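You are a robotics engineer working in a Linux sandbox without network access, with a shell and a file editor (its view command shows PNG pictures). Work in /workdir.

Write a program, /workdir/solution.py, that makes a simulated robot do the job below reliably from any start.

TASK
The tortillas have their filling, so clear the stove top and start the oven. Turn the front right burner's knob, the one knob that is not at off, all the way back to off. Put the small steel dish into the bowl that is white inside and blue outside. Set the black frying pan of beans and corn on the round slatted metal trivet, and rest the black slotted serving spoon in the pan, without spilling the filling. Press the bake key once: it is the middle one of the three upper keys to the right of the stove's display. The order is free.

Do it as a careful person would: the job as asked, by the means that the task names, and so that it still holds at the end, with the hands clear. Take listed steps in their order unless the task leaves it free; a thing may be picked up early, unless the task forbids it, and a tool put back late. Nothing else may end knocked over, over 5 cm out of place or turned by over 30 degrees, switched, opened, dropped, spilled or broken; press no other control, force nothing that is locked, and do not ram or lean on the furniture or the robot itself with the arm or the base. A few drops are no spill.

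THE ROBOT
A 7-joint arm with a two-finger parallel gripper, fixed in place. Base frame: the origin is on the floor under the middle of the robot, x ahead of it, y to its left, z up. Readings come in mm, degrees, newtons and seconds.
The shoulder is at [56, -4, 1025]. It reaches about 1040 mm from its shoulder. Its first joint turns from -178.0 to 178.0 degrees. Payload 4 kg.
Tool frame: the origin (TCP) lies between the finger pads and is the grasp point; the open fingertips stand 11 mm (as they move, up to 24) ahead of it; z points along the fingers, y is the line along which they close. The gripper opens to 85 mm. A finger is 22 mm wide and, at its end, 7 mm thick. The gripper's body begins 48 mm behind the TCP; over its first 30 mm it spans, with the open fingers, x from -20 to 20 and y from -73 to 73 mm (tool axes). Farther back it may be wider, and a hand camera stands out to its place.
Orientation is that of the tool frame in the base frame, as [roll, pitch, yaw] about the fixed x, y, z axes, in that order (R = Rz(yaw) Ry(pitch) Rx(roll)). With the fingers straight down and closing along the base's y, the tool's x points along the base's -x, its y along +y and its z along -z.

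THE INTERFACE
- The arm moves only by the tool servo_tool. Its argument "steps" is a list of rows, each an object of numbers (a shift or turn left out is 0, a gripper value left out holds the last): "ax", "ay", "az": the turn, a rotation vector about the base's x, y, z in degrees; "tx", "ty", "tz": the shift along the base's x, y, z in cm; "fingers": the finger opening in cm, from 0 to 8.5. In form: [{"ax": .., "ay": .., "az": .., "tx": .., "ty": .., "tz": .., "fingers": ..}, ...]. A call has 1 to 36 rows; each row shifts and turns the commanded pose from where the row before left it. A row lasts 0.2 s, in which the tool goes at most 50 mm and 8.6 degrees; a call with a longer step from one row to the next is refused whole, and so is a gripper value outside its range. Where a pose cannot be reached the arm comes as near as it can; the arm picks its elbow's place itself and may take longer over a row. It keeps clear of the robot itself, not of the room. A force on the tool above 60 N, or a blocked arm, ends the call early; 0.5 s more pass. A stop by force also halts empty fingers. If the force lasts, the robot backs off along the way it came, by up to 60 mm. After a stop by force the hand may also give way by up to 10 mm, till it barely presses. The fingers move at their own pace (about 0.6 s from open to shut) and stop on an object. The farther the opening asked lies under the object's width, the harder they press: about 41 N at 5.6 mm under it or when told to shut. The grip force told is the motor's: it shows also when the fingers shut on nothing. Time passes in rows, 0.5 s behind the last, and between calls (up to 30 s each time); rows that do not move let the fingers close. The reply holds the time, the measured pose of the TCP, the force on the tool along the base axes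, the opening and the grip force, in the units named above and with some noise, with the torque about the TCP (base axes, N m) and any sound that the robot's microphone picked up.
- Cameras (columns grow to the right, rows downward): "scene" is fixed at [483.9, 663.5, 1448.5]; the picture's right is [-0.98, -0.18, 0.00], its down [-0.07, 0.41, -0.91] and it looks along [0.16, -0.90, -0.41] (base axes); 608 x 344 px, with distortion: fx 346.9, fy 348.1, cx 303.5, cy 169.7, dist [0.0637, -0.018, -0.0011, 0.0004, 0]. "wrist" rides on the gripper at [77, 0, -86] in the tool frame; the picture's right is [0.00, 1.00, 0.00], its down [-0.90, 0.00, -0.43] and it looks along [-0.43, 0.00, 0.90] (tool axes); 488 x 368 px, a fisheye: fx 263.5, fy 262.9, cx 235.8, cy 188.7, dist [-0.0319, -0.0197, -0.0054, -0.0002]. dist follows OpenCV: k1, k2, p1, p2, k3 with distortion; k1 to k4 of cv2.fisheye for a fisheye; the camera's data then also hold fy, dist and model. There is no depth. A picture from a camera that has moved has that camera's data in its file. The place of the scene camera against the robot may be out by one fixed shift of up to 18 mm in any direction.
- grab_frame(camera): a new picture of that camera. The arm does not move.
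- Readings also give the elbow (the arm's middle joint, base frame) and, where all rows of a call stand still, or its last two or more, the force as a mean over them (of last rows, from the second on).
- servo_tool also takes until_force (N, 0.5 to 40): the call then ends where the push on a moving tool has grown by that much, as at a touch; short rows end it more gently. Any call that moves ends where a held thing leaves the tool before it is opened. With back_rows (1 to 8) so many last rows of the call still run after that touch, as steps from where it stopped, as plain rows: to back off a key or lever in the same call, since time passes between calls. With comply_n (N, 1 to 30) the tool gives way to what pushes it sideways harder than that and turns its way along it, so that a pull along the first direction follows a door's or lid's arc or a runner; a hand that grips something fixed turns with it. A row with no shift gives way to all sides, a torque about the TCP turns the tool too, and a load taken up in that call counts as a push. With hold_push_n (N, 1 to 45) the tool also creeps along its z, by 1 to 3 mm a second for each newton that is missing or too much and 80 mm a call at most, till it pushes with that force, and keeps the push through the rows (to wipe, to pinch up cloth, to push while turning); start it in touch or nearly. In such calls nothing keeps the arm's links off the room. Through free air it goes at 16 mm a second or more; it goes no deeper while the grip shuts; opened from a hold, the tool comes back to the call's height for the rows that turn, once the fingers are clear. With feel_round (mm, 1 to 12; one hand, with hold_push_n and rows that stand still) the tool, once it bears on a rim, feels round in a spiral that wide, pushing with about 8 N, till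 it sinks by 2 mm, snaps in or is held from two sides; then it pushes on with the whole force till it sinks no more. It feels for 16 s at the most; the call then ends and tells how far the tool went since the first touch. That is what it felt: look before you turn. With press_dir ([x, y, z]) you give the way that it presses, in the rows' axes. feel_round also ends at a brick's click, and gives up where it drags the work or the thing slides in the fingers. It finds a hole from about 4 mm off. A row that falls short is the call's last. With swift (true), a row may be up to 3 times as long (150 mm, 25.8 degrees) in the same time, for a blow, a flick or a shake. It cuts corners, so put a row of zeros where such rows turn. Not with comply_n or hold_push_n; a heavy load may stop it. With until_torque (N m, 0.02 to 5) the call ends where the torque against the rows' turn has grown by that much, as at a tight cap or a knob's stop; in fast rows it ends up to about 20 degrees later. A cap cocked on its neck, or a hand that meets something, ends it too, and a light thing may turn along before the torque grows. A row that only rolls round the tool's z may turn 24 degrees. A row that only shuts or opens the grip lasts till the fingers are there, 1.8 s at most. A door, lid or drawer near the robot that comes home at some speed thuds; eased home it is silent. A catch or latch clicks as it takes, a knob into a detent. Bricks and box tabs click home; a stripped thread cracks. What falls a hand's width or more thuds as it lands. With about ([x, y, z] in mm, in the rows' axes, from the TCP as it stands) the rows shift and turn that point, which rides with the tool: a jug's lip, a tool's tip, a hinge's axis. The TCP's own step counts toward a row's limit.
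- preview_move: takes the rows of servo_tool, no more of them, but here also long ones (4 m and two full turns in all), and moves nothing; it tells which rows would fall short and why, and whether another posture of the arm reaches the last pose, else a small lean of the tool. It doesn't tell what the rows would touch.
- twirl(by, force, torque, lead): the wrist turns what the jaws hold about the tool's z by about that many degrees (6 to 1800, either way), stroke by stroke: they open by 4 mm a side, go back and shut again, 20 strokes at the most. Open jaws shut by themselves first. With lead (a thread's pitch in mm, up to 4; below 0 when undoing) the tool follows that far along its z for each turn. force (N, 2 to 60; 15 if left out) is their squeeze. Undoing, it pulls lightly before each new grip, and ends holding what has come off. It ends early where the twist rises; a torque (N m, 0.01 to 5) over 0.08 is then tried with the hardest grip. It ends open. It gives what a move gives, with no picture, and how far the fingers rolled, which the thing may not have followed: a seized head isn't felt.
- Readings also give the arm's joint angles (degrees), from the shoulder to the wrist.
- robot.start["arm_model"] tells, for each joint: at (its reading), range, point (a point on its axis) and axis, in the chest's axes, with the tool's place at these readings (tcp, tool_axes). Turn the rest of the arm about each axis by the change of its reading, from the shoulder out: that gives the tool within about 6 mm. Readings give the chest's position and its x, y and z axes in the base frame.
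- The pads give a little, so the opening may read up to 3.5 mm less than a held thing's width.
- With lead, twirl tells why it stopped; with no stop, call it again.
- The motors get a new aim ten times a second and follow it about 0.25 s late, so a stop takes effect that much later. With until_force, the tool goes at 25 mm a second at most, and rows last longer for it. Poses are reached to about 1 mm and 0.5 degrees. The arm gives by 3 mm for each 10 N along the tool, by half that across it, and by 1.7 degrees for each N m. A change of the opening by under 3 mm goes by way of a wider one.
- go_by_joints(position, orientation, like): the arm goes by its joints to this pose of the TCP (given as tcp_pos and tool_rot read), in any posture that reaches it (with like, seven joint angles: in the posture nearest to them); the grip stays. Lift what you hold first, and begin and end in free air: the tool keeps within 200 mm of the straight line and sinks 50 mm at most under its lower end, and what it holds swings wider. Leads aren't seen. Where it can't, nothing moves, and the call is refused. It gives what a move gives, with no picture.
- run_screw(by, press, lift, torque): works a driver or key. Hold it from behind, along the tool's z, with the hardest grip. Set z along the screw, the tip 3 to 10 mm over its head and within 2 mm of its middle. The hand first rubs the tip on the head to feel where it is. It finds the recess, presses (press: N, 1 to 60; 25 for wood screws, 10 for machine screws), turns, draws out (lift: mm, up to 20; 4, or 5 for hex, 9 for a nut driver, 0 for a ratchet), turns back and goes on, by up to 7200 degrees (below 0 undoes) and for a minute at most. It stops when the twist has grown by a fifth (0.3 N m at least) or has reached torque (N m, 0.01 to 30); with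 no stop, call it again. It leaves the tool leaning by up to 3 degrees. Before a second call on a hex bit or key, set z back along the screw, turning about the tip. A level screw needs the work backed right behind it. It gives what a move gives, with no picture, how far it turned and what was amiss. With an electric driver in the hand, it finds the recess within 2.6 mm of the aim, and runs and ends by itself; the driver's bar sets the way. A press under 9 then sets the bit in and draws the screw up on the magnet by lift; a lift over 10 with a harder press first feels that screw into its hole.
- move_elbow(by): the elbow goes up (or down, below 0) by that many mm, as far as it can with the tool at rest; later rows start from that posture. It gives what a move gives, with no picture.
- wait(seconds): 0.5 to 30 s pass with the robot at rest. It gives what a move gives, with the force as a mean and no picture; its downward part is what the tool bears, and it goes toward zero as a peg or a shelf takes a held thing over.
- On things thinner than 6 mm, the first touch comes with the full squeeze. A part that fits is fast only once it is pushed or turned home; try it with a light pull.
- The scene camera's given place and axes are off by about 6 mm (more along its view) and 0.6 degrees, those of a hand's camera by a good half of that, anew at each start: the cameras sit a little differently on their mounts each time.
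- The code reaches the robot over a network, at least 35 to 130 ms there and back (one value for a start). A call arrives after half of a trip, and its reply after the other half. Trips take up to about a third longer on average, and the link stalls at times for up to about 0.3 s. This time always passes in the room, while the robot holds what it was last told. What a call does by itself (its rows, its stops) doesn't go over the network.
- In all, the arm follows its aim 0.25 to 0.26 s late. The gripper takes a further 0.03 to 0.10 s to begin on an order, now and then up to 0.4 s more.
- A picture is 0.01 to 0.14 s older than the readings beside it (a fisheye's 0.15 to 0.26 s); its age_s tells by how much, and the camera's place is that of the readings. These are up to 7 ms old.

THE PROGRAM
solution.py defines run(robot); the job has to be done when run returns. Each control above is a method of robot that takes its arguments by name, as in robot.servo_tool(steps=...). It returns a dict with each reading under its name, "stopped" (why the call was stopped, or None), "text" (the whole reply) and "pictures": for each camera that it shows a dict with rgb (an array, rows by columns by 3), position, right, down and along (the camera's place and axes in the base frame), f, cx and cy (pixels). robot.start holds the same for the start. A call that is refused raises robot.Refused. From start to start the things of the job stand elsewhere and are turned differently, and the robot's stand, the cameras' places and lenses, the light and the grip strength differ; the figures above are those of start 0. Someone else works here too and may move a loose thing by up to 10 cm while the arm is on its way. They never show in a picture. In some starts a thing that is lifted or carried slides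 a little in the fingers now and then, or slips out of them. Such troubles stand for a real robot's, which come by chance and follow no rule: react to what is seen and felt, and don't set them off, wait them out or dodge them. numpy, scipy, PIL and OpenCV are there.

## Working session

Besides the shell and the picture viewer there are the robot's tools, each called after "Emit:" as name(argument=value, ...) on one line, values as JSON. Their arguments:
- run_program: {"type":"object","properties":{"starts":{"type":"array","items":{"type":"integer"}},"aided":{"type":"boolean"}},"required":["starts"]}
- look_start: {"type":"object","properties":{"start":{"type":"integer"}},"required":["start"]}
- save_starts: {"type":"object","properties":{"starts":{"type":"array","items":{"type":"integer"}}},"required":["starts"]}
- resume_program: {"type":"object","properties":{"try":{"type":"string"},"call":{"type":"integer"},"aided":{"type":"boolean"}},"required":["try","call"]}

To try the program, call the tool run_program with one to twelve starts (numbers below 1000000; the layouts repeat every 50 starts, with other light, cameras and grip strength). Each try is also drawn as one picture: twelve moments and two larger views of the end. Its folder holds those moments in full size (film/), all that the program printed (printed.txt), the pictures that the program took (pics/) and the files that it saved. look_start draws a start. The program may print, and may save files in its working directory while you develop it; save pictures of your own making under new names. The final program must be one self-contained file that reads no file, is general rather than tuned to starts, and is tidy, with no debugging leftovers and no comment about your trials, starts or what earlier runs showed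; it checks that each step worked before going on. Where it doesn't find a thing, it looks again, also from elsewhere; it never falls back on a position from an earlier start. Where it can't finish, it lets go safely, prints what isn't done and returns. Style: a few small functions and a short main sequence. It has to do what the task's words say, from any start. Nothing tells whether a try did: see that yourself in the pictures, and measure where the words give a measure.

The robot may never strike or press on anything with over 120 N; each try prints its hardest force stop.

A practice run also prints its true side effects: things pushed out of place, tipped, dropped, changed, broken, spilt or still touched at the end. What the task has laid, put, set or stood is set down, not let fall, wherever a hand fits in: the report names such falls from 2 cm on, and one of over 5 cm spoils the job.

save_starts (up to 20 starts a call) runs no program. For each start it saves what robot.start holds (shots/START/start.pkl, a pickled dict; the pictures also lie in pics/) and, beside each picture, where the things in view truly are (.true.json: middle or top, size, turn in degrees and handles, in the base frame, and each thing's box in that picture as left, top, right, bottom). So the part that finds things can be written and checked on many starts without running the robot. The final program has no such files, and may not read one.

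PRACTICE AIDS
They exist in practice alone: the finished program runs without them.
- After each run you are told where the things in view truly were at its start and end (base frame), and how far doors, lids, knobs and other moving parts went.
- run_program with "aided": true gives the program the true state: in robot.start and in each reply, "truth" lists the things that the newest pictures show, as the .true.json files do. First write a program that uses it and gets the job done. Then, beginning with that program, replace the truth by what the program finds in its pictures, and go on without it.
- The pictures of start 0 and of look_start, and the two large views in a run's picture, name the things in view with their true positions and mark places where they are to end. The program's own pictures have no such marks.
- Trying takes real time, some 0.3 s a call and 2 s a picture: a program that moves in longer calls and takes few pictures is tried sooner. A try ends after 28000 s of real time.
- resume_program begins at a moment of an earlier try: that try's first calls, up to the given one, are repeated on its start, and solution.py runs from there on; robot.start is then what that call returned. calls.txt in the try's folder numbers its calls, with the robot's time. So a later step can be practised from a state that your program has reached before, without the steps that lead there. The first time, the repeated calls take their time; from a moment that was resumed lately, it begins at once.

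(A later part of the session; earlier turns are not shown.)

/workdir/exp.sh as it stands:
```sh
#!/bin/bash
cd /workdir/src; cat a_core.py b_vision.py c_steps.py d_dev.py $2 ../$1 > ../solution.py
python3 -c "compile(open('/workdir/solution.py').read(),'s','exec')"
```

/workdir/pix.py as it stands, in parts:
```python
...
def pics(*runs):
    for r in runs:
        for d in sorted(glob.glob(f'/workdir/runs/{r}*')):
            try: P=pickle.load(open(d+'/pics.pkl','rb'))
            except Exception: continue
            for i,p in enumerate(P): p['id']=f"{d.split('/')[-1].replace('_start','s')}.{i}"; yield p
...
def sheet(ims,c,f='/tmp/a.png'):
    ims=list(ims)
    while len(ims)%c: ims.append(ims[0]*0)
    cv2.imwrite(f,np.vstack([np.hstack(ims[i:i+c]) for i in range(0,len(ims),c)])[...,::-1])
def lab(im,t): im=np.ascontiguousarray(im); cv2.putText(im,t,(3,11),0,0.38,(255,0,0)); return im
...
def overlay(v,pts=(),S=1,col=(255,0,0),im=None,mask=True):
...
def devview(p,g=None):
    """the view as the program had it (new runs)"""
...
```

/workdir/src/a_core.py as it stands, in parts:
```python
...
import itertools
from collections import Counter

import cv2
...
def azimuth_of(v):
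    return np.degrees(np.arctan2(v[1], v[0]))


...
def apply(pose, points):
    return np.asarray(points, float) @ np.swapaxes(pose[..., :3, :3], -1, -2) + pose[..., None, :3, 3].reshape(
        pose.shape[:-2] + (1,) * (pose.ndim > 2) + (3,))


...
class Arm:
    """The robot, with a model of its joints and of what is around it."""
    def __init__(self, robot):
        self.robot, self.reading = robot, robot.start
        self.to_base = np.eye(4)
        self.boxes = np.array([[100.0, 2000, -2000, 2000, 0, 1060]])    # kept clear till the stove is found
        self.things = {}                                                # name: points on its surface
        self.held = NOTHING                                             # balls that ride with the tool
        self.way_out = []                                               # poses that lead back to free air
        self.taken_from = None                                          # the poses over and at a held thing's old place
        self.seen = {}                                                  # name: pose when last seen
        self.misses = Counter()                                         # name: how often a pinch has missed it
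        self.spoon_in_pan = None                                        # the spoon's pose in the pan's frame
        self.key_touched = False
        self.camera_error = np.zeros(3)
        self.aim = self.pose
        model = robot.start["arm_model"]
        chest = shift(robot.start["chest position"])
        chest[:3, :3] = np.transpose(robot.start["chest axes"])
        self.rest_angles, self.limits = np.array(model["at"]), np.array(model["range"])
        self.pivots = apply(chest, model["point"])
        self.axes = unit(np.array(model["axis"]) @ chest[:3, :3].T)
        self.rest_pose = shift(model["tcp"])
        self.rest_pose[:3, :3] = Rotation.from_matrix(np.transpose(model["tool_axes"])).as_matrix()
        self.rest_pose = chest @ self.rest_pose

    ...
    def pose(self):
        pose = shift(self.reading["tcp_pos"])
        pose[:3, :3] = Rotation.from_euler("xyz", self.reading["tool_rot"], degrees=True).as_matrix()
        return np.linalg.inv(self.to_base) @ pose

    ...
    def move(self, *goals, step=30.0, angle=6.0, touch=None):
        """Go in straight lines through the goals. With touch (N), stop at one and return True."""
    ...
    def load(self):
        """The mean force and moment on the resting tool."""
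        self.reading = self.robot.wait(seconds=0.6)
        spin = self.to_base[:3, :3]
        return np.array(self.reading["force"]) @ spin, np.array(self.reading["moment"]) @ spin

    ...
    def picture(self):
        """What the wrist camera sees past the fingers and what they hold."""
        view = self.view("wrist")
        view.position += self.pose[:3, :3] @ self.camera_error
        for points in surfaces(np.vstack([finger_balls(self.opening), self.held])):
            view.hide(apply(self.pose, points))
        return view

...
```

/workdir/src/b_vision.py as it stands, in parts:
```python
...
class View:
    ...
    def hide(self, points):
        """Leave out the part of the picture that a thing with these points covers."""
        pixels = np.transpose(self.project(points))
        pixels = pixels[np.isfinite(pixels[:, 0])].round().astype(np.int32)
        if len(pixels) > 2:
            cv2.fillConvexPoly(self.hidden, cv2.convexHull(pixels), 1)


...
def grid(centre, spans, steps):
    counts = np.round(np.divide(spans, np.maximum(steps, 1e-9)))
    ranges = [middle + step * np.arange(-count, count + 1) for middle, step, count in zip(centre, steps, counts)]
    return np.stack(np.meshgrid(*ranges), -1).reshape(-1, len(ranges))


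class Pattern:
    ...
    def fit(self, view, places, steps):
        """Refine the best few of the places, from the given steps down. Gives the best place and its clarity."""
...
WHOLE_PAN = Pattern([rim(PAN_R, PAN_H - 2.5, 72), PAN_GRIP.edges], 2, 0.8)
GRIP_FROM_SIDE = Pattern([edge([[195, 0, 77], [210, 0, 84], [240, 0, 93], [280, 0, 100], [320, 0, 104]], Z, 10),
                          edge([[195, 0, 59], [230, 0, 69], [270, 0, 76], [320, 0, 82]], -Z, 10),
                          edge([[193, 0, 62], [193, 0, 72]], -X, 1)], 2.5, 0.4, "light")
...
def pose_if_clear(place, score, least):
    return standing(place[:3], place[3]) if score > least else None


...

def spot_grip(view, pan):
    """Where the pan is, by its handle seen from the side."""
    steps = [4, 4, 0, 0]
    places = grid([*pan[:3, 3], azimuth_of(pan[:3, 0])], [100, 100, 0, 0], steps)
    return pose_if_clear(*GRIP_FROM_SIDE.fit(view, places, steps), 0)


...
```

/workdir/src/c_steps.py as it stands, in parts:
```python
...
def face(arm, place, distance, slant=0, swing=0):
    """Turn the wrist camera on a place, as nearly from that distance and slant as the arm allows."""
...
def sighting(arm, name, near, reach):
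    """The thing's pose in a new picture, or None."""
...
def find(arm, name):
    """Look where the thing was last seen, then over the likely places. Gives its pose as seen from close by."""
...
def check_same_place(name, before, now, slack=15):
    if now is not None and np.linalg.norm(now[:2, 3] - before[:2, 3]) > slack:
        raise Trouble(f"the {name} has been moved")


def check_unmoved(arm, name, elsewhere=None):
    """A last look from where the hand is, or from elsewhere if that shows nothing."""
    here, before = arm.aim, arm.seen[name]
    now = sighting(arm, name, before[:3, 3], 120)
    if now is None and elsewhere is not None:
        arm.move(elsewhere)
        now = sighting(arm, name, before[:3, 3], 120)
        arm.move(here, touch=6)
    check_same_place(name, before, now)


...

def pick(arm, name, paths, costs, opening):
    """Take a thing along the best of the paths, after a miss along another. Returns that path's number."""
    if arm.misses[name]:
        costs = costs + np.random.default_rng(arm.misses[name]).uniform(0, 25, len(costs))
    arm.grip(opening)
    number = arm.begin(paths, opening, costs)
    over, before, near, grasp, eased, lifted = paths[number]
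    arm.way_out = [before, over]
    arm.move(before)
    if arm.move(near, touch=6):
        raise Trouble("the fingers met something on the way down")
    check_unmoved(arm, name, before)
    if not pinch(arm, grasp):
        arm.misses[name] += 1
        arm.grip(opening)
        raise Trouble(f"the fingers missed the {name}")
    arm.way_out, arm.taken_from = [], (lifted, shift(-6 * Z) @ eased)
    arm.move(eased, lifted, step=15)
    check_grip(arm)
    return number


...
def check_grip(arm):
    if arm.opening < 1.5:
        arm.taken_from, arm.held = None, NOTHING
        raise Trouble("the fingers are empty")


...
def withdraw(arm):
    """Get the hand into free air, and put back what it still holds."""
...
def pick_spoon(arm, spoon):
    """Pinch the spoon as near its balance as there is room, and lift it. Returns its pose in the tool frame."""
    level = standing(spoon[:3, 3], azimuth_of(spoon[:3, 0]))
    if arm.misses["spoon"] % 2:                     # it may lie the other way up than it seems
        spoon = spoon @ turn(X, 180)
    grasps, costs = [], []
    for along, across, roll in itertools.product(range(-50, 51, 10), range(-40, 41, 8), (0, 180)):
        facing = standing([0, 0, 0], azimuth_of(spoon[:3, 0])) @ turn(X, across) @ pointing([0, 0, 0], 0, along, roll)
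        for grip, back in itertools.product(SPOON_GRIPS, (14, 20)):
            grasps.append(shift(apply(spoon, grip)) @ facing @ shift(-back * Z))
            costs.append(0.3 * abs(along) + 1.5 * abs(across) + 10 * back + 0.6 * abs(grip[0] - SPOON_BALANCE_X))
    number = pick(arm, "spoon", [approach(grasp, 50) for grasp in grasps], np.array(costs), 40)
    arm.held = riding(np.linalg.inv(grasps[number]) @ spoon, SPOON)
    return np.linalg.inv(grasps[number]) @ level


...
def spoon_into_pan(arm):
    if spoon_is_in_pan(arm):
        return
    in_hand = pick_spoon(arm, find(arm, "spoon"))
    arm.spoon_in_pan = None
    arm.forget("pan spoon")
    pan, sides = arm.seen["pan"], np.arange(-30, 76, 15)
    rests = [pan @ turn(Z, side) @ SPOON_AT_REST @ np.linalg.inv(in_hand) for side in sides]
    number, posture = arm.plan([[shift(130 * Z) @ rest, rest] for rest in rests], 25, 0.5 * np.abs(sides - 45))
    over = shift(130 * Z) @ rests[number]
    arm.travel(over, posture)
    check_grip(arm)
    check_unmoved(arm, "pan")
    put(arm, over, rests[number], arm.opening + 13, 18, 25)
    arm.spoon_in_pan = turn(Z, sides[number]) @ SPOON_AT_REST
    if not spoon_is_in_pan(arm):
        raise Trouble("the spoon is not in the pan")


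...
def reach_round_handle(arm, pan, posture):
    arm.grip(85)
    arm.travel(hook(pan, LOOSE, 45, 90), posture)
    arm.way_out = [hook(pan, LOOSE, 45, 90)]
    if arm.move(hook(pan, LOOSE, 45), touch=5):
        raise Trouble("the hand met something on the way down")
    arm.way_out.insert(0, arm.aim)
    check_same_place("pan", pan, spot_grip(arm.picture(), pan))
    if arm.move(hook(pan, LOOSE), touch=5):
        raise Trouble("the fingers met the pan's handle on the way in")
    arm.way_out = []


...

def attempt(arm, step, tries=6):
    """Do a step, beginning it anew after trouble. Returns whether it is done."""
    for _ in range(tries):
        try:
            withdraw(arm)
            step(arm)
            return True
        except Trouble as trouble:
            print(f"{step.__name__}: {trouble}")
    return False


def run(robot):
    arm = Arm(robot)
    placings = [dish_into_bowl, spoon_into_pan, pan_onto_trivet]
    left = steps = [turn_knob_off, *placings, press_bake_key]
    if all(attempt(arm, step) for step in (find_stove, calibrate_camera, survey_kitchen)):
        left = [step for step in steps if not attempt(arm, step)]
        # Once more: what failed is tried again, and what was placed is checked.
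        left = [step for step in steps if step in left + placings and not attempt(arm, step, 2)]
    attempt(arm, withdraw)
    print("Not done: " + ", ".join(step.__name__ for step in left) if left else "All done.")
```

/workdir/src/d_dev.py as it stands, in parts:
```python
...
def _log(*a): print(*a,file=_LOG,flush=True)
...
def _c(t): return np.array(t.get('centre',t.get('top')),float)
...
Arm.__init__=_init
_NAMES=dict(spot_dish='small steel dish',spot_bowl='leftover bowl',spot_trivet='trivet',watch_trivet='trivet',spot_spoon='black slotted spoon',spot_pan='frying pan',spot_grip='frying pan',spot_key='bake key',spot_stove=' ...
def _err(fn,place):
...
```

```bash
cd /workdir; cat > x7.py <<'E'
def _state(name):
    t=_TRUTH.get(name); B=np.linalg.inv(_R[0].arm.to_base)
    return apply(B,_c(t)).round().tolist(), t.get('tilt'), t.get('yaw')
_pinch0=pinch
def pinch(arm,grasp):
    r=_pinch0(arm,grasp); s=arm.seen['spoon']; g=np.linalg.inv(s)@arm.pose
    _log('## GRASP',r,'w',arm.opening,'tcp',g[:3,3].round(),'z',np.round(g[:3,2],2).tolist(),'y',np.round(g[:3,1],2).tolist()); return r
def _run0(robot):
    arm=Arm(robot)
    for step in (find_stove, calibrate_camera, survey_kitchen): attempt(arm, step)
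    find(arm,'pan'); find(arm,'bowl')
    for i in range(5):
        try:
            try: withdraw(arm)
            except Trouble: withdraw(arm)
            p=find(arm,'spoon'); _log('## STATE',i,*_state('black slotted spoon'))
            pick_spoon(arm,p); face(arm,[130,-300,915],300); check_grip(arm); arm.picture(); _log('## HELD',arm.opening,*_state('black slotted spoon')); withdraw(arm)
        except Trouble as e:
            try: arm.load()
            except Exception: pass
E
./exp.sh x7.py
```

```text
(no output)
```

Emit:
run_program(starts=[13,63,113,163,413], aided=true)

```text
start 13: the program ran to its end; ended at 415 s after 171 calls; force stops 0; side effects: none; picture: runs/033_start13/film.png
truly, at the start (base frame, mm): front right burner knob middle [372.0, 82.0, 838.0], turned to 90.0 degrees (shut 0.0, open 180.0); small steel dish middle [559.0, 604.0, 924.0], turned -45.0 degrees; frying pan middle [531.0, 178.0, 999.0], turned -45.0 degrees; trivet middle [561.0, -54.0, 924.0], turned 63.0 degrees; black slotted spoon middle [826.0, -162.0, 930.0], turned -100.0 degrees; bake key middle [654.0, 633.0, 1144.0], slid to -0.0 (shut 0.0, open 2.0); back right burner knob middle [316.0, 138.0, 838.0], turned to 0.0 degrees (shut 0.0, open 180.0); top drawer middle [734.0, -101.0, 778.0], slid to 0.0 (shut 0.0, open 475.0)
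truly, at the end (base frame, mm): front right burner knob middle [372.0, 82.0, 838.0], turned to 90.0 degrees (shut 0.0, open 180.0); small steel dish middle [559.0, 604.0, 924.0], turned -45.0 degrees; frying pan middle [531.0, 178.0, 999.0], turned -45.0 degrees; trivet middle [561.0, -54.0, 924.0], turned 63.0 degrees; black slotted spoon middle [825.0, -159.0, 930.0], turned -103.0 degrees; bake key middle [654.0, 633.0, 1144.0], slid to -0.0 (shut 0.0, open 2.0); open bag of shredded cheese middle [882.0, 87.0, 1010.0], turned -47.0 degrees; browning dial middle [1002.0, 29.0, 964.0], turned to 100.0 degrees (shut 0.0, open 240.0); top drawer middle [734.0, -101.0, 778.0], slid to 0.0 (shut 0.0, open 475.0); blender power key middle [1118.0, -84.0, 1011.0], slid to -0.0 (shut 0.0, open 2.0); cereal bowl middle [924.0, -442.0, 949.0], turned -45.0 degrees; blender pulse key middle [1160.0, -126.0, 1011.0], slid to -0.0 (shut 0.0, open 2.0); toaster middle [1047.0, 161.0, 994.0], turned -45.0 degrees; blender base middle [1186.0, -59.0, 997.0], turned -45.0 degrees; teal cutting mat middle [1204.0, -76.0, 916.0], turned -45.0 degrees; blender jar middle [1227.0, -52.0, 1172.0], turned -45.0 degrees
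truly, parts that move: front right burner knob turns from 0 (shut) to 180 (open) degrees: 90 at the start, 90 to 90 on the way, 90 at the end; bake key slides from 0 (shut) to 2 (open) mm: -0 at the start, -0 to -0 on the way, -0 at the end; back right burner knob turns from 0 (shut) to 180 (open) degrees: 0 at the start, 0 to 0 on the way, 0 at the end; top drawer slides from 0 (shut) to 475 (open) mm: 0 at the start, 0 to 0 on the way, 0 at the end; browning dial turns from 0 (shut) to 240 (open) degrees: 100 at the start, 100 to 100 on the way, 100 at the end; toaster lever slides from 0 (shut) to 58 (open) mm: -0 at the start, -0 to -0 on the way, -0 at the end; blender power key slides from 0 (shut) to 2 (open) mm: -0 at the start, -0 to -0 on the way, -0 at the end; blender pulse key slides from 0 (shut) to 2 (open) mm: -0 at the start, -0 to -0 on the way, -0 at the end

start 63: the program ran to its end; ended at 413 s after 170 calls; force stops 0; side effects: none; picture: runs/033_start63/film.png
truly, at the start (base frame, mm): front right burner knob middle [372.0, 82.0, 838.0], turned to 90.0 degrees (shut 0.0, open 180.0); small steel dish middle [559.0, 604.0, 924.0], turned -45.0 degrees; frying pan middle [531.0, 178.0, 999.0], turned -45.0 degrees; trivet middle [561.0, -54.0, 924.0], turned 63.0 degrees; black slotted spoon middle [826.0, -162.0, 930.0], turned -100.0 degrees; bake key middle [654.0, 633.0, 1144.0], slid to -0.0 (shut 0.0, open 2.0)
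truly, at the end (base frame, mm): front right burner knob middle [372.0, 82.0, 838.0], turned to 90.0 degrees (shut 0.0, open 180.0); small steel dish middle [559.0, 604.0, 924.0], turned -45.0 degrees; frying pan middle [531.0, 178.0, 999.0], turned -45.0 degrees; trivet middle [561.0, -54.0, 924.0], turned 63.0 degrees; black slotted spoon middle [837.0, -163.0, 930.0], turned -103.0 degrees; bake key middle [654.0, 633.0, 1144.0], slid to -0.0 (shut 0.0, open 2.0); open bag of shredded cheese middle [882.0, 87.0, 1010.0], turned -47.0 degrees; browning dial middle [1002.0, 29.0, 964.0], turned to 100.0 degrees (shut 0.0, open 240.0); blender power key middle [1118.0, -84.0, 1011.0], slid to -0.0 (shut 0.0, open 2.0); top drawer middle [734.0, -101.0, 778.0], slid to 0.0 (shut 0.0, open 475.0); cereal bowl middle [924.0, -442.0, 949.0], turned -45.0 degrees; blender pulse key middle [1160.0, -126.0, 1011.0], slid to -0.0 (shut 0.0, open 2.0); blender base middle [1186.0, -59.0, 997.0], turned -45.0 degrees; toaster middle [1047.0, 161.0, 994.0], turned -45.0 degrees; teal cutting mat middle [1204.0, -76.0, 916.0], turned -45.0 degrees; blender jar middle [1227.0, -52.0, 1172.0], turned -45.0 degrees
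truly, parts that move: front right burner knob turns from 0 (shut) to 180 (open) degrees: 90 at the start, 90 to 90 on the way, 90 at the end; bake key slides from 0 (shut) to 2 (open) mm: -0 at the start, -0 to -0 on the way, -0 at the end; back right burner knob turns from 0 (shut) to 180 (open) degrees: 0 at the start, 0 to 0 on the way, 0 at the end; top drawer slides from 0 (shut) to 475 (open) mm: 0 at the start, 0 to 0 on the way, 0 at the end; browning dial turns from 0 (shut) to 240 (open) degrees: 100 at the start, 100 to 100 on the way, 100 at the end; toaster lever slides from 0 (shut) to 58 (open) mm: -0 at the start, -0 to -0 on the way, -0 at the end; blender power key slides from 0 (shut) to 2 (open) mm: -0 at the start, -0 to -0 on the way, -0 at the end; blender pulse key slides from 0 (shut) to 2 (open) mm: -0 at the start, -0 to -0 on the way, -0 at the end

start 113: the program ran to its end; ended at 387 s after 163 calls; force stops 0; side effects: none; picture: runs/033_start113/film.png
truly, at the start (base frame, mm): front right burner knob middle [372.0, 82.0, 838.0], turned to 90.0 degrees (shut 0.0, open 180.0); small steel dish middle [559.0, 604.0, 924.0], turned -45.0 degrees; frying pan middle [531.0, 178.0, 999.0], turned -45.0 degrees; trivet middle [561.0, -54.0, 924.0], turned 63.0 degrees; black slotted spoon middle [826.0, -162.0, 930.0], turned -100.0 degrees; bake key middle [654.0, 633.0, 1144.0], slid to -0.0 (shut 0.0, open 2.0); back right burner knob middle [316.0, 138.0, 838.0], turned to 0.0 degrees (shut 0.0, open 180.0); top drawer middle [734.0, -101.0, 778.0], slid to 0.0 (shut 0.0, open 475.0)
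truly, at the end (base frame, mm): front right burner knob middle [372.0, 82.0, 838.0], turned to 90.0 degrees (shut 0.0, open 180.0); small steel dish middle [559.0, 604.0, 924.0], turned -45.0 degrees; frying pan middle [531.0, 178.0, 999.0], turned -45.0 degrees; trivet middle [561.0, -54.0, 924.0], turned 63.0 degrees; black slotted spoon middle [784.0, -103.0, 930.0], turned -100.0 degrees; bake key middle [654.0, 633.0, 1144.0], slid to -0.0 (shut 0.0, open 2.0); open bag of shredded cheese middle [882.0, 87.0, 1010.0], turned -47.0 degrees; browning dial middle [1002.0, 29.0, 964.0], turned to 100.0 degrees (shut 0.0, open 240.0); top drawer middle [734.0, -101.0, 778.0], slid to 0.0 (shut 0.0, open 475.0); blender power key middle [1118.0, -84.0, 1011.0], slid to -0.0 (shut 0.0, open 2.0); toaster lever middle [1032.0, 137.0, 1012.0], slid to -0.0 (shut 0.0, open 58.0); toaster middle [1047.0, 161.0, 994.0], turned -45.0 degrees; blender pulse key middle [1160.0, -126.0, 1011.0], slid to -0.0 (shut 0.0, open 2.0); cereal bowl middle [924.0, -442.0, 949.0], turned -45.0 degrees; blender base middle [1186.0, -59.0, 997.0], turned -45.0 degrees; second drawer middle [734.0, -101.0, 635.0], slid to 0.0 (shut 0.0, open 475.0)
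truly, parts that move: front right burner knob turns from 0 (shut) to 180 (open) degrees: 90 at the start, 90 to 90 on the way, 90 at the end; bake key slides from 0 (shut) to 2 (open) mm: -0 at the start, -0 to -0 on the way, -0 at the end; back right burner knob turns from 0 (shut) to 180 (open) degrees: 0 at the start, 0 to 0 on the way, 0 at the end; top drawer slides from 0 (shut) to 475 (open) mm: 0 at the start, 0 to 0 on the way, 0 at the end; browning dial turns from 0 (shut) to 240 (open) degrees: 100 at the start, 100 to 100 on the way, 100 at the end; toaster lever slides from 0 (shut) to 58 (open) mm: -0 at the start, -0 to -0 on the way, -0 at the end; blender power key slides from 0 (shut) to 2 (open) mm: -0 at the start, -0 to -0 on the way, -0 at the end; blender pulse key slides from 0 (shut) to 2 (open) mm: -0 at the start, -0 to -0 on the way, -0 at the end

start 163: the program ran to its end; ended at 378 s after 155 calls; force stops 0; side effects: none; picture: runs/033_start163/film.png
truly, at the start (base frame, mm): front right burner knob middle [372.0, 82.0, 838.0], turned to 90.0 degrees (shut 0.0, open 180.0); small steel dish middle [558.0, 604.0, 924.0], turned -45.0 degrees; leftover bowl top [924.0, -442.0, 923.0], turned -45.0 degrees; frying pan middle [531.0, 178.0, 999.0], turned -45.0 degrees; trivet middle [561.0, -54.0, 924.0], turned 63.0 degrees; black slotted spoon middle [827.0, -161.0, 930.0], turned -100.0 degrees; bake key middle [654.0, 634.0, 1144.0], slid to -0.0 (shut 0.0, open 2.0); back right burner knob middle [316.0, 138.0, 838.0], turned to 0.0 degrees (shut 0.0, open 180.0); right grate middle [538.0, 331.0, 927.0], turned -45.0 degrees
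truly, at the end (base frame, mm): front right burner knob middle [372.0, 82.0, 838.0], turned to 90.0 degrees (shut 0.0, open 180.0); small steel dish middle [558.0, 604.0, 924.0], turned -45.0 degrees; leftover bowl top [924.0, -442.0, 923.0], turned -45.0 degrees; frying pan middle [531.0, 178.0, 999.0], turned -45.0 degrees; trivet middle [561.0, -54.0, 924.0], turned 63.0 degrees; black slotted spoon middle [875.0, -140.0, 930.0], turned -105.0 degrees; browning dial middle [1002.0, 29.0, 964.0], turned to 100.0 degrees (shut 0.0, open 240.0); open bag of shredded cheese middle [882.0, 88.0, 1010.0], turned -47.0 degrees; blender power key middle [1118.0, -84.0, 1011.0], slid to -0.0 (shut 0.0, open 2.0); blender pulse key middle [1161.0, -126.0, 1011.0], slid to -0.0 (shut 0.0, open 2.0); top drawer middle [734.0, -100.0, 778.0], slid to 0.0 (shut 0.0, open 475.0); toaster lever middle [1032.0, 138.0, 1012.0], slid to -0.0 (shut 0.0, open 58.0); cereal bowl middle [924.0, -442.0, 949.0], turned -45.0 degrees; blender base middle [1186.0, -58.0, 997.0], turned -45.0 degrees; toaster middle [1046.0, 162.0, 994.0], turned -45.0 degrees; teal cutting mat middle [1204.0, -76.0, 916.0], turned -45.0 degrees
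truly, parts that move: front right burner knob turns from 0 (shut) to 180 (open) degrees: 90 at the start, 90 to 90 on the way, 90 at the end; bake key slides from 0 (shut) to 2 (open) mm: -0 at the start, -0 to -0 on the way, -0 at the end; back right burner knob turns from 0 (shut) to 180 (open) degrees: 0 at the start, 0 to 0 on the way, 0 at the end; top drawer slides from 0 (shut) to 475 (open) mm: 0 at the start, 0 to 0 on the way, 0 at the end; browning dial turns from 0 (shut) to 240 (open) degrees: 100 at the start, 100 to 100 on the way, 100 at the end; toaster lever slides from 0 (shut) to 58 (open) mm: -0 at the start, -0 to -0 on the way, -0 at the end; blender power key slides from 0 (shut) to 2 (open) mm: -0 at the start, -0 to -0 on the way, -0 at the end; blender pulse key slides from 0 (shut) to 2 (open) mm: -0 at the start, -0 to -0 on the way, -0 at the end

start 413: the program ran to its end; ended at 374 s after 156 calls; force stops 0; side effects: none; picture: runs/033_start413/film.png
truly, at the start (base frame, mm): front right burner knob middle [372.0, 82.0, 838.0], turned to 90.0 degrees (shut 0.0, open 180.0); small steel dish middle [559.0, 604.0, 924.0], turned -45.0 degrees; frying pan middle [531.0, 178.0, 999.0], turned -45.0 degrees; trivet middle [561.0, -54.0, 924.0], turned 63.0 degrees; black slotted spoon middle [826.0, -162.0, 930.0], turned -100.0 degrees; back right burner knob middle [316.0, 138.0, 838.0], turned to 0.0 degrees (shut 0.0, open 180.0); top drawer middle [734.0, -101.0, 778.0], slid to 0.0 (shut 0.0, open 475.0)
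truly, at the end (base frame, mm): front right burner knob middle [372.0, 82.0, 838.0], turned to 90.0 degrees (shut 0.0, open 180.0); small steel dish middle [559.0, 604.0, 924.0], turned -45.0 degrees; frying pan middle [531.0, 178.0, 999.0], turned -45.0 degrees; trivet middle [561.0, -54.0, 924.0], turned 63.0 degrees; black slotted spoon middle [761.0, -109.0, 930.0], turned -94.0 degrees; open bag of shredded cheese middle [882.0, 87.0, 1010.0], turned -47.0 degrees; top drawer middle [734.0, -101.0, 778.0], slid to 0.0 (shut 0.0, open 475.0); browning dial middle [1002.0, 29.0, 964.0], turned to 100.0 degrees (shut 0.0, open 240.0); blender power key middle [1118.0, -84.0, 1011.0], slid to -0.0 (shut 0.0, open 2.0); toaster lever middle [1032.0, 137.0, 1012.0], slid to -0.0 (shut 0.0, open 58.0); cereal bowl middle [924.0, -442.0, 949.0], turned -45.0 degrees; toaster middle [1047.0, 161.0, 994.0], turned -45.0 degrees; blender pulse key middle [1160.0, -126.0, 1011.0], slid to -0.0 (shut 0.0, open 2.0); second drawer middle [734.0, -101.0, 635.0], slid to 0.0 (shut 0.0, open 475.0); blender base middle [1186.0, -59.0, 997.0], turned -45.0 degrees
truly, parts that move: front right burner knob turns from 0 (shut) to 180 (open) degrees: 90 at the start, 90 to 90 on the way, 90 at the end; back right burner knob turns from 0 (shut) to 180 (open) degrees: 0 at the start, 0 to 0 on the way, 0 at the end; top drawer slides from 0 (shut) to 475 (open) mm: 0 at the start, 0 to 0 on the way, 0 at the end; bake key slides from 0 (shut) to 2 (open) mm: -0 at the start, -0 to -0 on the way, -0 at the end; browning dial turns from 0 (shut) to 240 (open) degrees: 100 at the start, 100 to 100 on the way, 100 at the end; toaster lever slides from 0 (shut) to 58 (open) mm: -0 at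 the start, -0 to -0 on the way, -0 at the end; blender power key slides from 0 (shut) to 2 (open) mm: -0 at the start, -0 to -0 on the way, -0 at the end; blender pulse key slides from 0 (shut) to 2 (open) mm: -0 at the start, -0 to -0 on the way, -0 at the end
```

```bash
cd /workdir; for s in 13 63 113 163 413; do echo == $s; grep "^##" runs/033_start$s/log.txt | cut -c1-130; done
```

```text
== 13
## STATE 0 [150.0, -492.0, 930.0] 0 -100.0
## GRASP True w 15.4 tcp [-11.  -7.  27.] z [0.0, 0.41, -0.91] y [0.0, 0.91, 0.41]
## HELD 15.4 [102.0, -262.0, 1082.0] 30 177.0
## STATE 1 [151.0, -493.0, 930.0] 0 -101.0
## GRASP True w 15.3 tcp [-10.  -6.  25.] z [-0.0, 0.41, -0.91] y [-0.0, 0.91, 0.41]
## HELD 15.1 [101.0, -261.0, 1084.0] 32 177.0
## STATE 2 [150.0, -492.0, 930.0] 0 -102.0
## GRASP True w 15.9 tcp [-10.  -4.  27.] z [-0.0, 0.41, -0.91] y [-0.0, 0.91, 0.41]
## HELD 15.0 [102.0, -261.0, 1083.0] 36 176.0
## STATE 3 [150.0, -490.0, 930.0] 0 -103.0
## GRASP True w 15.3 tcp [-10.  -4.  25.] z [-0.0, 0.41, -0.91] y [-0.0, 0.91, 0.41]
## HELD 15.3 [102.0, -262.0, 1084.0] 31 177.0
## STATE 4 [150.0, -490.0, 930.0] 0 -103.0
## GRASP True w 15.1 tcp [-9. -6. 26.] z [-0.0, 0.41, -0.91] y [0.0, 0.91, 0.41]
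## HELD 15.1 [102.0, -262.0, 1083.0] 29 177.0
== 63
## STATE 0 [149.0, -492.0, 930.0] 0 -100.0
## GRASP True w 15.3 tcp [-9. -6. 26.] z [-0.0, 0.41, -0.91] y [0.0, 0.91, 0.41]
## HELD 15.3 [103.0, -263.0, 1083.0] 32 177.0
## STATE 1 [154.0, -494.0, 930.0] 0 -101.0
## GRASP True w 15.5 tcp [-10.  -6.  26.] z [-0.01, 0.41, -0.91] y [-0.0, 0.91, 0.41]
## HELD 15.5 [101.0, -261.0, 1084.0] 31 177.0
## STATE 2 [153.0, -495.0, 930.0] 0 -102.0
## GRASP True w 15.3 tcp [-10.  -4.  26.] z [-0.0, 0.41, -0.91] y [-0.0, 0.91, 0.41]
## HELD 15.3 [101.0, -261.0, 1083.0] 32 177.0
## STATE 3 [156.0, -495.0, 930.0] 0 -102.0
## GRASP True w 15.1 tcp [-10.  -6.  25.] z [-0.0, 0.41, -0.91] y [0.0, 0.91, 0.41]
## HELD 15.1 [101.0, -261.0, 1084.0] 32 177.0
## STATE 4 [156.0, -497.0, 930.0] 0 -102.0
## GRASP True w 15.7 tcp [-12.  -6.  26.] z [-0.0, 0.41, -0.91] y [-0.0, 0.91, 0.41]
## HELD 15.7 [101.0, -261.0, 1083.0] 31 177.0
== 113
## STATE 0 [153.0, -495.0, 930.0] 0 -100.0
## GRASP True w 15.9 tcp [-11.  -6.  25.] z [0.0, 0.41, -0.91] y [0.0, 0.91, 0.41]
## HELD 15.9 [100.0, -260.0, 1083.0] 31 178.0
## STATE 1 [154.0, -496.0, 930.0] 0 -101.0
## GRASP True w 15.4 tcp [-10.  -5.  26.] z [-0.0, 0.41, -0.91] y [-0.0, 0.91, 0.41]
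## HELD 15.4 [99.0, -260.0, 1082.0] 31 177.0
## STATE 2 [154.0, -496.0, 930.0] 0 -101.0
## MOVED black slotted spoon [ 154.1 -496.1  930. ] [ 165.5 -421.7  930. ] -101.0 -100.0 0 call 102
## TROUBLE the spoon has been moved call 103 check_same_place:816<check_unmoved:827<pick:894<pick_spoon:1074
## STATE 3 [166.0, -422.0, 930.0] 0 -100.0
## GRASP True w 15.7 tcp [-11.  -4.  27.] z [0.0, 0.28, -0.96] y [0.0, 0.96, 0.28]
## HELD 15.7 [98.0, -262.0, 1081.0] 24 178.0
## STATE 4 [164.0, -423.0, 930.0] 0 -100.0
## GRASP True w 15.5 tcp [-10.  -4.  27.] z [-0.0, 0.28, -0.96] y [-0.0, 0.96, 0.28]
## HELD 15.5 [100.0, -262.0, 1082.0] 24 177.0
== 163
## STATE 0 [147.0, -497.0, 930.0] 0 -100.0
## GRASP True w 15.9 tcp [-11.  -5.  25.] z [-0.0, 0.41, -0.91] y [-0.0, 0.91, 0.41]
## HELD 15.9 [98.0, -259.0, 1082.0] 31 177.0
## STATE 1 [145.0, -497.0, 930.0] 0 -100.0
## GRASP True w 15.7 tcp [-10.  -6.  26.] z [0.0, 0.41, -0.91] y [0.0, 0.91, 0.41]
## HELD 15.7 [100.0, -260.0, 1082.0] 29 177.0
## STATE 2 [146.0, -496.0, 930.0] 0 -100.0
## GRASP True w 15.6 tcp [-10.  -6.  26.] z [0.0, 0.41, -0.91] y [0.0, 0.91, 0.41]
## HELD 15.6 [100.0, -260.0, 1081.0] 31 177.0
## STATE 3 [145.0, -497.0, 930.0] 0 -100.0
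## MOVED black slotted spoon [ 145.5 -496.6  930. ] [ 195.5 -516.2  930. ] -100.0 -104.0 0 call 125
## TROUBLE the spoon has been moved call 126 check_same_place:816<check_unmoved:827<pick:894<pick_spoon:1074
## STATE 4 [196.0, -516.0, 930.0] 0 -104.0
## GRASP True w 15.0 tcp [-10.  -7.  25.] z [0.0, 0.53, -0.85] y [0.0, 0.85, 0.53]
## HELD 15.0 [101.0, -259.0, 1082.0] 38 177.0
== 413
## STATE 0 [149.0, -496.0, 930.0] 0 -100.0
## GRASP True w 15.7 tcp [-12.  -4.  27.] z [0.0, 0.41, -0.91] y [0.0, 0.91, 0.41]
## HELD 15.7 [101.0, -261.0, 1081.0] 31 177.0
## STATE 1 [147.0, -496.0, 930.0] 0 -100.0
## MOVED black slotted spoon [ 146.9 -496.5  930. ] [ 143.2 -411.6  930. ] -100.0 -94.0 0 call 76
## TROUBLE the spoon has been moved call 77 check_same_place:816<check_unmoved:827<pick:894<pick_spoon:1074
## STATE 2 [143.0, -412.0, 930.0] 0 -94.0
## GRASP True w 15.8 tcp [-11.  -4.  26.] z [-0.0, 0.27, -0.96] y [0.0, -0.96, -0.27]
## HELD 15.8 [107.0, -280.0, 1088.0] 26 -3.0
## STATE 3 [140.0, -413.0, 930.0] 0 -94.0
## GRASP True w 15.8 tcp [-11.  -3.  26.] z [-0.0, 0.27, -0.96] y [-0.0, -0.96, -0.27]
## HELD 15.8 [109.0, -280.0, 1088.0] 24 -3.0
## STATE 4 [140.0, -412.0, 930.0] 0 -94.0
## GRASP True w 15.7 tcp [-9. -3. 28.] z [-0.0, 0.27, -0.96] y [0.0, -0.96, -0.27]
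## HELD 15.7 [107.0, -279.0, 1085.0] 26 -3.0
```

```bash
cd /workdir; cat > t.py <<'E'
from pix import *
import sys
g=G
ims=[]
for p in pics('024','025','026','027','029','032'):
    if 'check_unmoved' in p['where'] and ('twist_pan' in p['where'] or ('spoon_into_pan' in p['where'] and 'pick' not in p['where'])) and 'seen' in p and 'pan' in p['seen']:
        v=devview(p)
        for o,q in p['things'].items():
            if not o.startswith('pan'): v.hide(q)
        pan=p['seen']['pan']; az=g['azimuth_of'](pan[:3,0])
        got=[]
        g['pose_if_clear']=lambda pl,sc,l: got.append((pl,sc))
        g['spot_pan'](v,pan[:3,3],120)
        pl,sc=got[0]
        s=f"{p['id']:14} {'twist' if 'twist' in p['where'] else 'spoon'} pan {sc:.2f} d={np.linalg.norm(pl[:2]-pan[:2,3]):.0f}"
        steps=[4,4,0,0]
        places=g['grid']([*pan[:3,3],az],[100,100,0,0],steps)
        for nm in ('PAN_GRIP','WHOLE_PAN'):
            pl,sc=g[nm].fit(v,places,steps); s+=f" | {nm} {sc:.2f} {pl[:2]-pan[:2,3]}"
        print(s)
        if 'twist' in p['where']: ims.append(lab(overlay(v,g['apply'](pan,g['WHOLE_PAN'].edges[:,0])),p['id']))
sheet(ims[:6],3)
E
OMP_NUM_THREADS=1 timeout 550 python3 t.py
```

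```text
024s3.31       spoon pan 0.70 d=3 | PAN_GRIP 0.87 [2. 3.] | WHOLE_PAN 0.63 [ 2.  -0.5]
025s104.36     spoon pan 0.74 d=2 | PAN_GRIP 0.89 [1.  4.5] | WHOLE_PAN 0.67 [0.8 2.5]
025s134.30     spoon pan 0.45 d=1 | PAN_GRIP 0.54 [ 3.5 42.5] | WHOLE_PAN 0.61 [0.8 0.5]
025s139.31     spoon pan 0.71 d=3 | PAN_GRIP 0.88 [2.5 1. ] | WHOLE_PAN 0.68 [ 2.  -0.2]
025s22.34      spoon pan 0.28 d=4 | PAN_GRIP 0.10 [ 1.5 97. ] | WHOLE_PAN 0.46 [-2.2  0.8]
025s22.40      twist pan 0.58 d=0 | PAN_GRIP 0.78 [3.5 2. ] | WHOLE_PAN 0.57 [ 1.2 -1.8]
025s24.33      spoon pan 0.74 d=1 | PAN_GRIP 0.91 [ 2.  -3.5] | WHOLE_PAN 0.73 [1.5 0.5]
025s25.28      spoon pan 0.70 d=2 | PAN_GRIP 0.90 [ 2.5 -0.5] | WHOLE_PAN 0.65 [1.8 1. ]
025s25.34      twist pan 0.54 d=2 | PAN_GRIP 0.94 [3. 1.] | WHOLE_PAN 0.54 [1.2 1.5]
025s9.31       spoon pan 0.65 d=5 | PAN_GRIP 0.78 [4. 6.] | WHOLE_PAN 0.64 [ 4.2 -3.2]
026s104.29     spoon pan 0.66 d=4 | PAN_GRIP 0.78 [ 4.5 10. ] | WHOLE_PAN 0.65 [ 4.5 -0.8]
026s208.28     spoon pan 0.29 d=5 | PAN_GRIP 0.10 [ 1.5 99.5] | WHOLE_PAN 0.45 [-2.  3.]
026s208.34     twist pan 0.55 d=6 | PAN_GRIP 0.94 [3.5 6.5] | WHOLE_PAN 0.53 [1.  6.5]
026s214.28     spoon pan 0.45 d=1 | PAN_GRIP 0.55 [ 3.  47.5] | WHOLE_PAN 0.56 [0.  0.8]
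026s217.32     spoon pan 0.72 d=1 | PAN_GRIP 0.91 [-0.5  2. ] | WHOLE_PAN 0.70 [-0.2  1.2]
026s22.29      spoon pan 0.29 d=3 | PAN_GRIP 0.10 [ 2.5 96. ] | WHOLE_PAN 0.48 [-1.  2.]
026s22.35      twist pan 0.19 d=86 | PAN_GRIP 0.92 [3.  2.5] | WHOLE_PAN 0.52 [1.  0.5]
026s226.29     spoon pan 0.71 d=1 | PAN_GRIP 0.86 [0.5 0. ] | WHOLE_PAN 0.69 [1.  0.8]
026s231.29     spoon pan 0.75 d=2 | PAN_GRIP 0.89 [ 3. -3.] | WHOLE_PAN 0.72 [ 1.8 -1. ]
027s111.27     spoon pan 0.75 d=1 | PAN_GRIP 0.91 [ 2.  -5.5] | WHOLE_PAN 0.74 [1. 0.]
027s301.27     spoon pan 0.72 d=2 | PAN_GRIP 0.92 [ 1.  -7.5] | WHOLE_PAN 0.72 [1. 0.]
027s302.28     spoon pan 0.30 d=3 | PAN_GRIP 0.10 [ 6. 97.] | WHOLE_PAN 0.47 [1.8 2.2]
027s302.34     twist pan 0.57 d=4 | PAN_GRIP 0.89 [ 1.5 -7. ] | WHOLE_PAN 0.56 [ 0. -5.]
027s303.34     spoon pan 0.32 d=1 | PAN_GRIP 0.44 [ 3.5 61.5] | WHOLE_PAN 0.57 [0.8 0.8]
027s305.36     spoon pan 0.40 d=3 | PAN_GRIP 0.52 [ 3.  47.5] | WHOLE_PAN 0.57 [1.  3.2]
027s306.30     spoon pan 0.67 d=3 | PAN_GRIP 0.90 [-0.5 -8. ] | WHOLE_PAN 0.65 [-0.2 -2. ]
027s307.27     spoon pan 0.75 d=2 | PAN_GRIP 0.91 [ 2.  -2.5] | WHOLE_PAN 0.74 [ 1.8 -0.8]
027s308.27     spoon pan 0.29 d=4 | PAN_GRIP 0.10 [-33.  93.] | WHOLE_PAN 0.44 [1.  2.8]
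027s308.33     twist pan 0.14 d=94 | PAN_GRIP 0.94 [4. 3.] | WHOLE_PAN 0.53 [2.2 3.8]
032s400.27     spoon pan 0.75 d=2 | PAN_GRIP 0.92 [1.5 1.5] | WHOLE_PAN 0.73 [1.8 0.5]
032s409.28     spoon pan 0.70 d=1 | PAN_GRIP 0.77 [ 0. -9.] | WHOLE_PAN 0.69 [ 0.8 -1.8]
032s413.62     spoon pan 0.15 d=94 | PAN_GRIP 0.00 [-107. -107.] | WHOLE_PAN 0.06 [-97.5  95.2]
032s415.29     spoon pan 0.24 d=3 | PAN_GRIP 0.00 [-107. -107.] | WHOLE_PAN 0.20 [-3.  2.]
032s423.28     spoon pan 0.24 d=2 | PAN_GRIP 0.05 [-48.5 101.5] | WHOLE_PAN 0.46 [-0.2  0. ]
032s423.34     twist pan 0.22 d=40 | PAN_GRIP 0.94 [3.  0.5] | WHOLE_PAN 0.54 [1.5 0.8]
032s425.27     spoon pan 0.56 d=3 | PAN_GRIP 0.65 [ 2.  39.5] | WHOLE_PAN 0.60 [2.5 0. ]
032s425.33     twist pan 0.36 d=16 | PAN_GRIP 0.94 [5.  2.5] | WHOLE_PAN 0.55 [3.  2.2]
032s425.36     twist pan 0.34 d=20 | PAN_GRIP 0.94 [5.5 2.5] | WHOLE_PAN 0.55 [4. 2.]
032s432.28     spoon pan 0.48 d=2 | PAN_GRIP 0.56 [ 2.5 19. ] | WHOLE_PAN 0.48 [1. 2.]
032s432.34     twist pan 0.16 d=64 | PAN_GRIP 0.94 [2.  2.5] | WHOLE_PAN 0.54 [0.5 2.5]
032s435.27     spoon pan 0.59 d=2 | PAN_GRIP 0.67 [ 2.5 50. ] | WHOLE_PAN 0.64 [-0.2  0.8]
032s435.33     twist pan 0.36 d=21 | PAN_GRIP 0.94 [1.5 2. ] | WHOLE_PAN 0.56 [-0.5  2.5]
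032s435.36     twist pan 0.18 d=40 | PAN_GRIP 0.94 [1.5 4. ] | WHOLE_PAN 0.56 [-0.5  4.2]
032s436.30     spoon pan 0.71 d=0 | PAN_GRIP 0.90 [ 0.  -3.5] | WHOLE_PAN 0.70 [ 0.  -0.2]
032s437.27     spoon pan 0.52 d=1 | PAN_GRIP 0.60 [ 3.5 63. ] | WHOLE_PAN 0.64 [ 0.2 -0.5]
```

View /tmp/a.png

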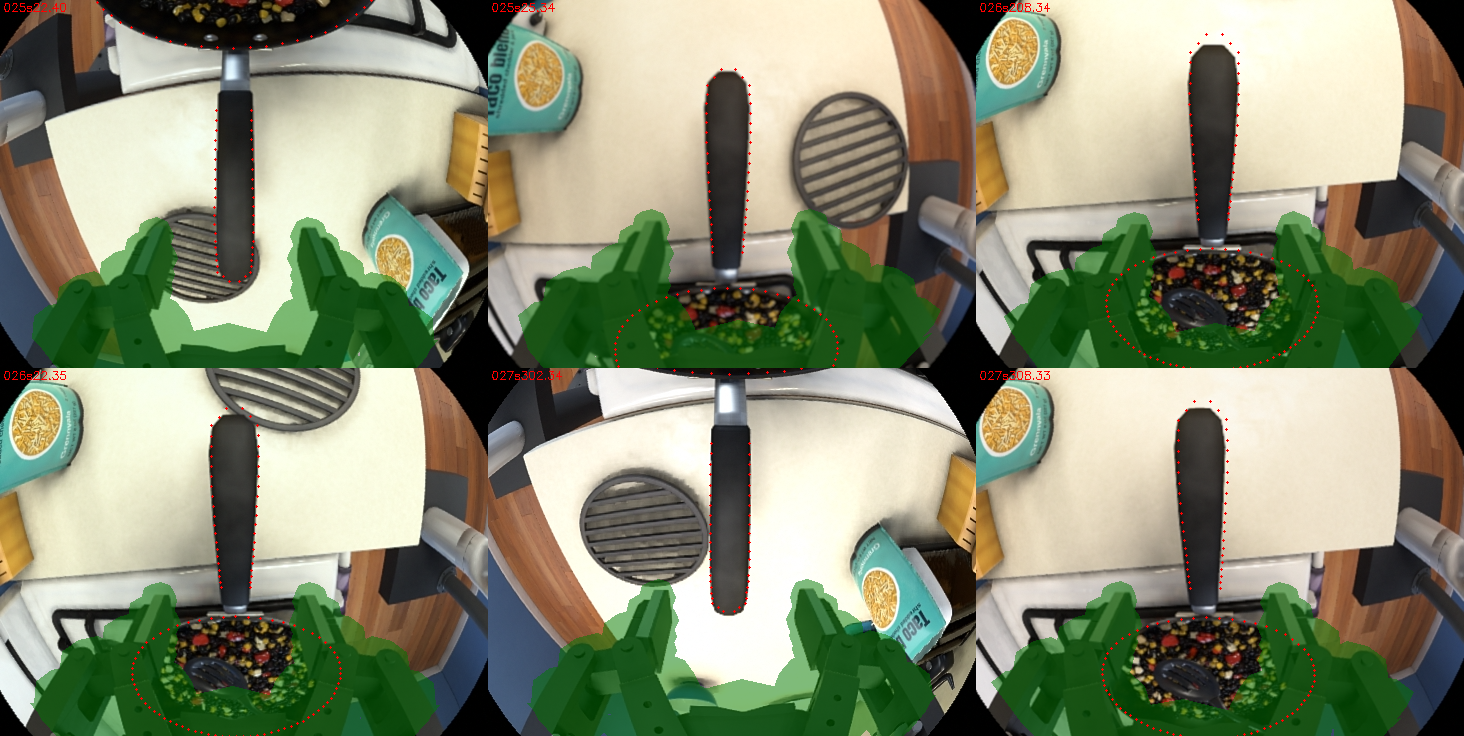

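```bash
cd /workdir; cp -r src src_ctx4; python3 - <<'E'
import re
def sub(f,a,b,n=1):
    s=open(f).read(); assert s.count(a)==n,(f,a,s.count(a)); open(f,'w').write(s.replace(a,b))
A,B,C,D='src/a_core.py','src/b_vision.py','src/c_steps.py','src/d_dev.py'
sub(A,'from collections import Counter\n','')
sub(A,'        self.misses = Counter()                                         # name: how often a pinch has missed it\n',
      '        self.missed_at = []                                             # where things lay that a pinch has missed\n')
sub(B,'''def spot_grip(view, pan):
    """Where the pan is, by its handle seen from the side."""
    steps = [4, 4, 0, 0]
    places = grid([*pan[:3, 3], azimuth_of(pan[:3, 0])], [100, 100, 0, 0], steps)
    return pose_if_clear(*GRIP_FROM_SIDE.fit(view, places, steps), 0)
''','''def spot_shifted(view, pose, pattern, least):
    """Where a thing is now that had that pose, from a close view of a part of it."""
    steps = [4, 4, 0, 0]
    places = grid([*pose[:3, 3], azimuth_of(pose[:3, 0])], [100, 100, 0, 0], steps)
    return pose_if_clear(*pattern.fit(view, places, steps), least)
''')
sub(C,'''def check_unmoved(arm, name, elsewhere=None):
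    """A last look from where the hand is, or from elsewhere if that shows nothing."""
    here, before = arm.aim, arm.seen[name]
    now = sighting(arm, name, before[:3, 3], 120)
    if now is None and elsewhere is not None:
        arm.move(elsewhere)
        now = sighting(arm, name, before[:3, 3], 120)
        arm.move(here, touch=6)
    check_same_place(name, before, now)
''','''def check_unmoved(arm, name, elsewhere):
    """A last look from where the hand is, or from elsewhere if that shows nothing."""
    here, before = arm.aim, arm.seen[name]
    now = sighting(arm, name, before[:3, 3], 120)
    if now is None:
        arm.move(elsewhere)
        now = sighting(arm, name, before[:3, 3], 120)
        arm.move(here, touch=6)
    check_same_place(name, before, now)


def check_pan_unmoved(arm, pattern=WHOLE_PAN, least=0.35):
    check_same_place("pan", arm.seen["pan"], spot_shifted(arm.picture(), arm.seen["pan"], pattern, least))
''')
sub(C,'    check_unmoved(arm, "pan")\n','    check_pan_unmoved(arm)\n',2)
sub(C,'    check_same_place("pan", pan, spot_grip(arm.picture(), pan))\n','    check_pan_unmoved(arm, GRIP_FROM_SIDE, 0)\n')
sub(C,'''def pick(arm, name, paths, costs, opening):''','''def misses(arm, name):
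    """How often a pinch has missed the thing where it lies now."""
    return sum(np.linalg.norm(place - arm.seen[name][:3, 3]) < 25 for place in arm.missed_at)


def pick(arm, name, paths, costs, opening):''')
sub(C,'''    if arm.misses[name]:
        costs = costs + np.random.default_rng(arm.misses[name]).uniform(0, 25, len(costs))''','''    if misses(arm, name):
        costs = costs + np.random.default_rng(len(arm.missed_at)).uniform(0, 25, len(costs))''')
sub(C,'        arm.misses[name] += 1\n','        arm.missed_at.append(arm.seen[name][:3, 3])\n')
sub(C,'    if arm.misses["spoon"] % 2:                     # it','    if misses(arm, "spoon") % 2:                    # it')
sub(C,'def attempt(arm, step, tries=6):','def attempt(arm, step, tries=8):')
sub(C,'not attempt(arm, step, 2)]','not attempt(arm, step, 3)]')
sub(D,"spot_grip='frying pan'","spot_shifted='frying pan'")
E
grep -n "spot_grip\|misses" *.py src/*.py | grep -v "^solution" | head -20; cat build.sh; ./build.sh dev; python3 -m pyflakes solution.py 2>&1 | head
```

```text
src/c_steps.py:139:def misses(arm, name):
src/c_steps.py:146:    if misses(arm, name):
src/c_steps.py:327:    if misses(arm, "spoon") % 2:                    # it may lie the other way up than it seems
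#!/bin/bash
# build.sh final | dev | truth
cd /workdir/src
case $1 in
final) cat a_core.py b_vision.py c_steps.py > ../solution.py;;
dev) cat a_core.py b_vision.py c_steps.py d_dev.py > ../solution.py;;
truth) cat a_core.py b_vision.py c_steps.py d_dev.py e_truth.py > ../solution.py;;
esac
python3 -c "compile(open('/workdir/solution.py').read(),'s','exec')"
python3.13: No module named pyflakes
```

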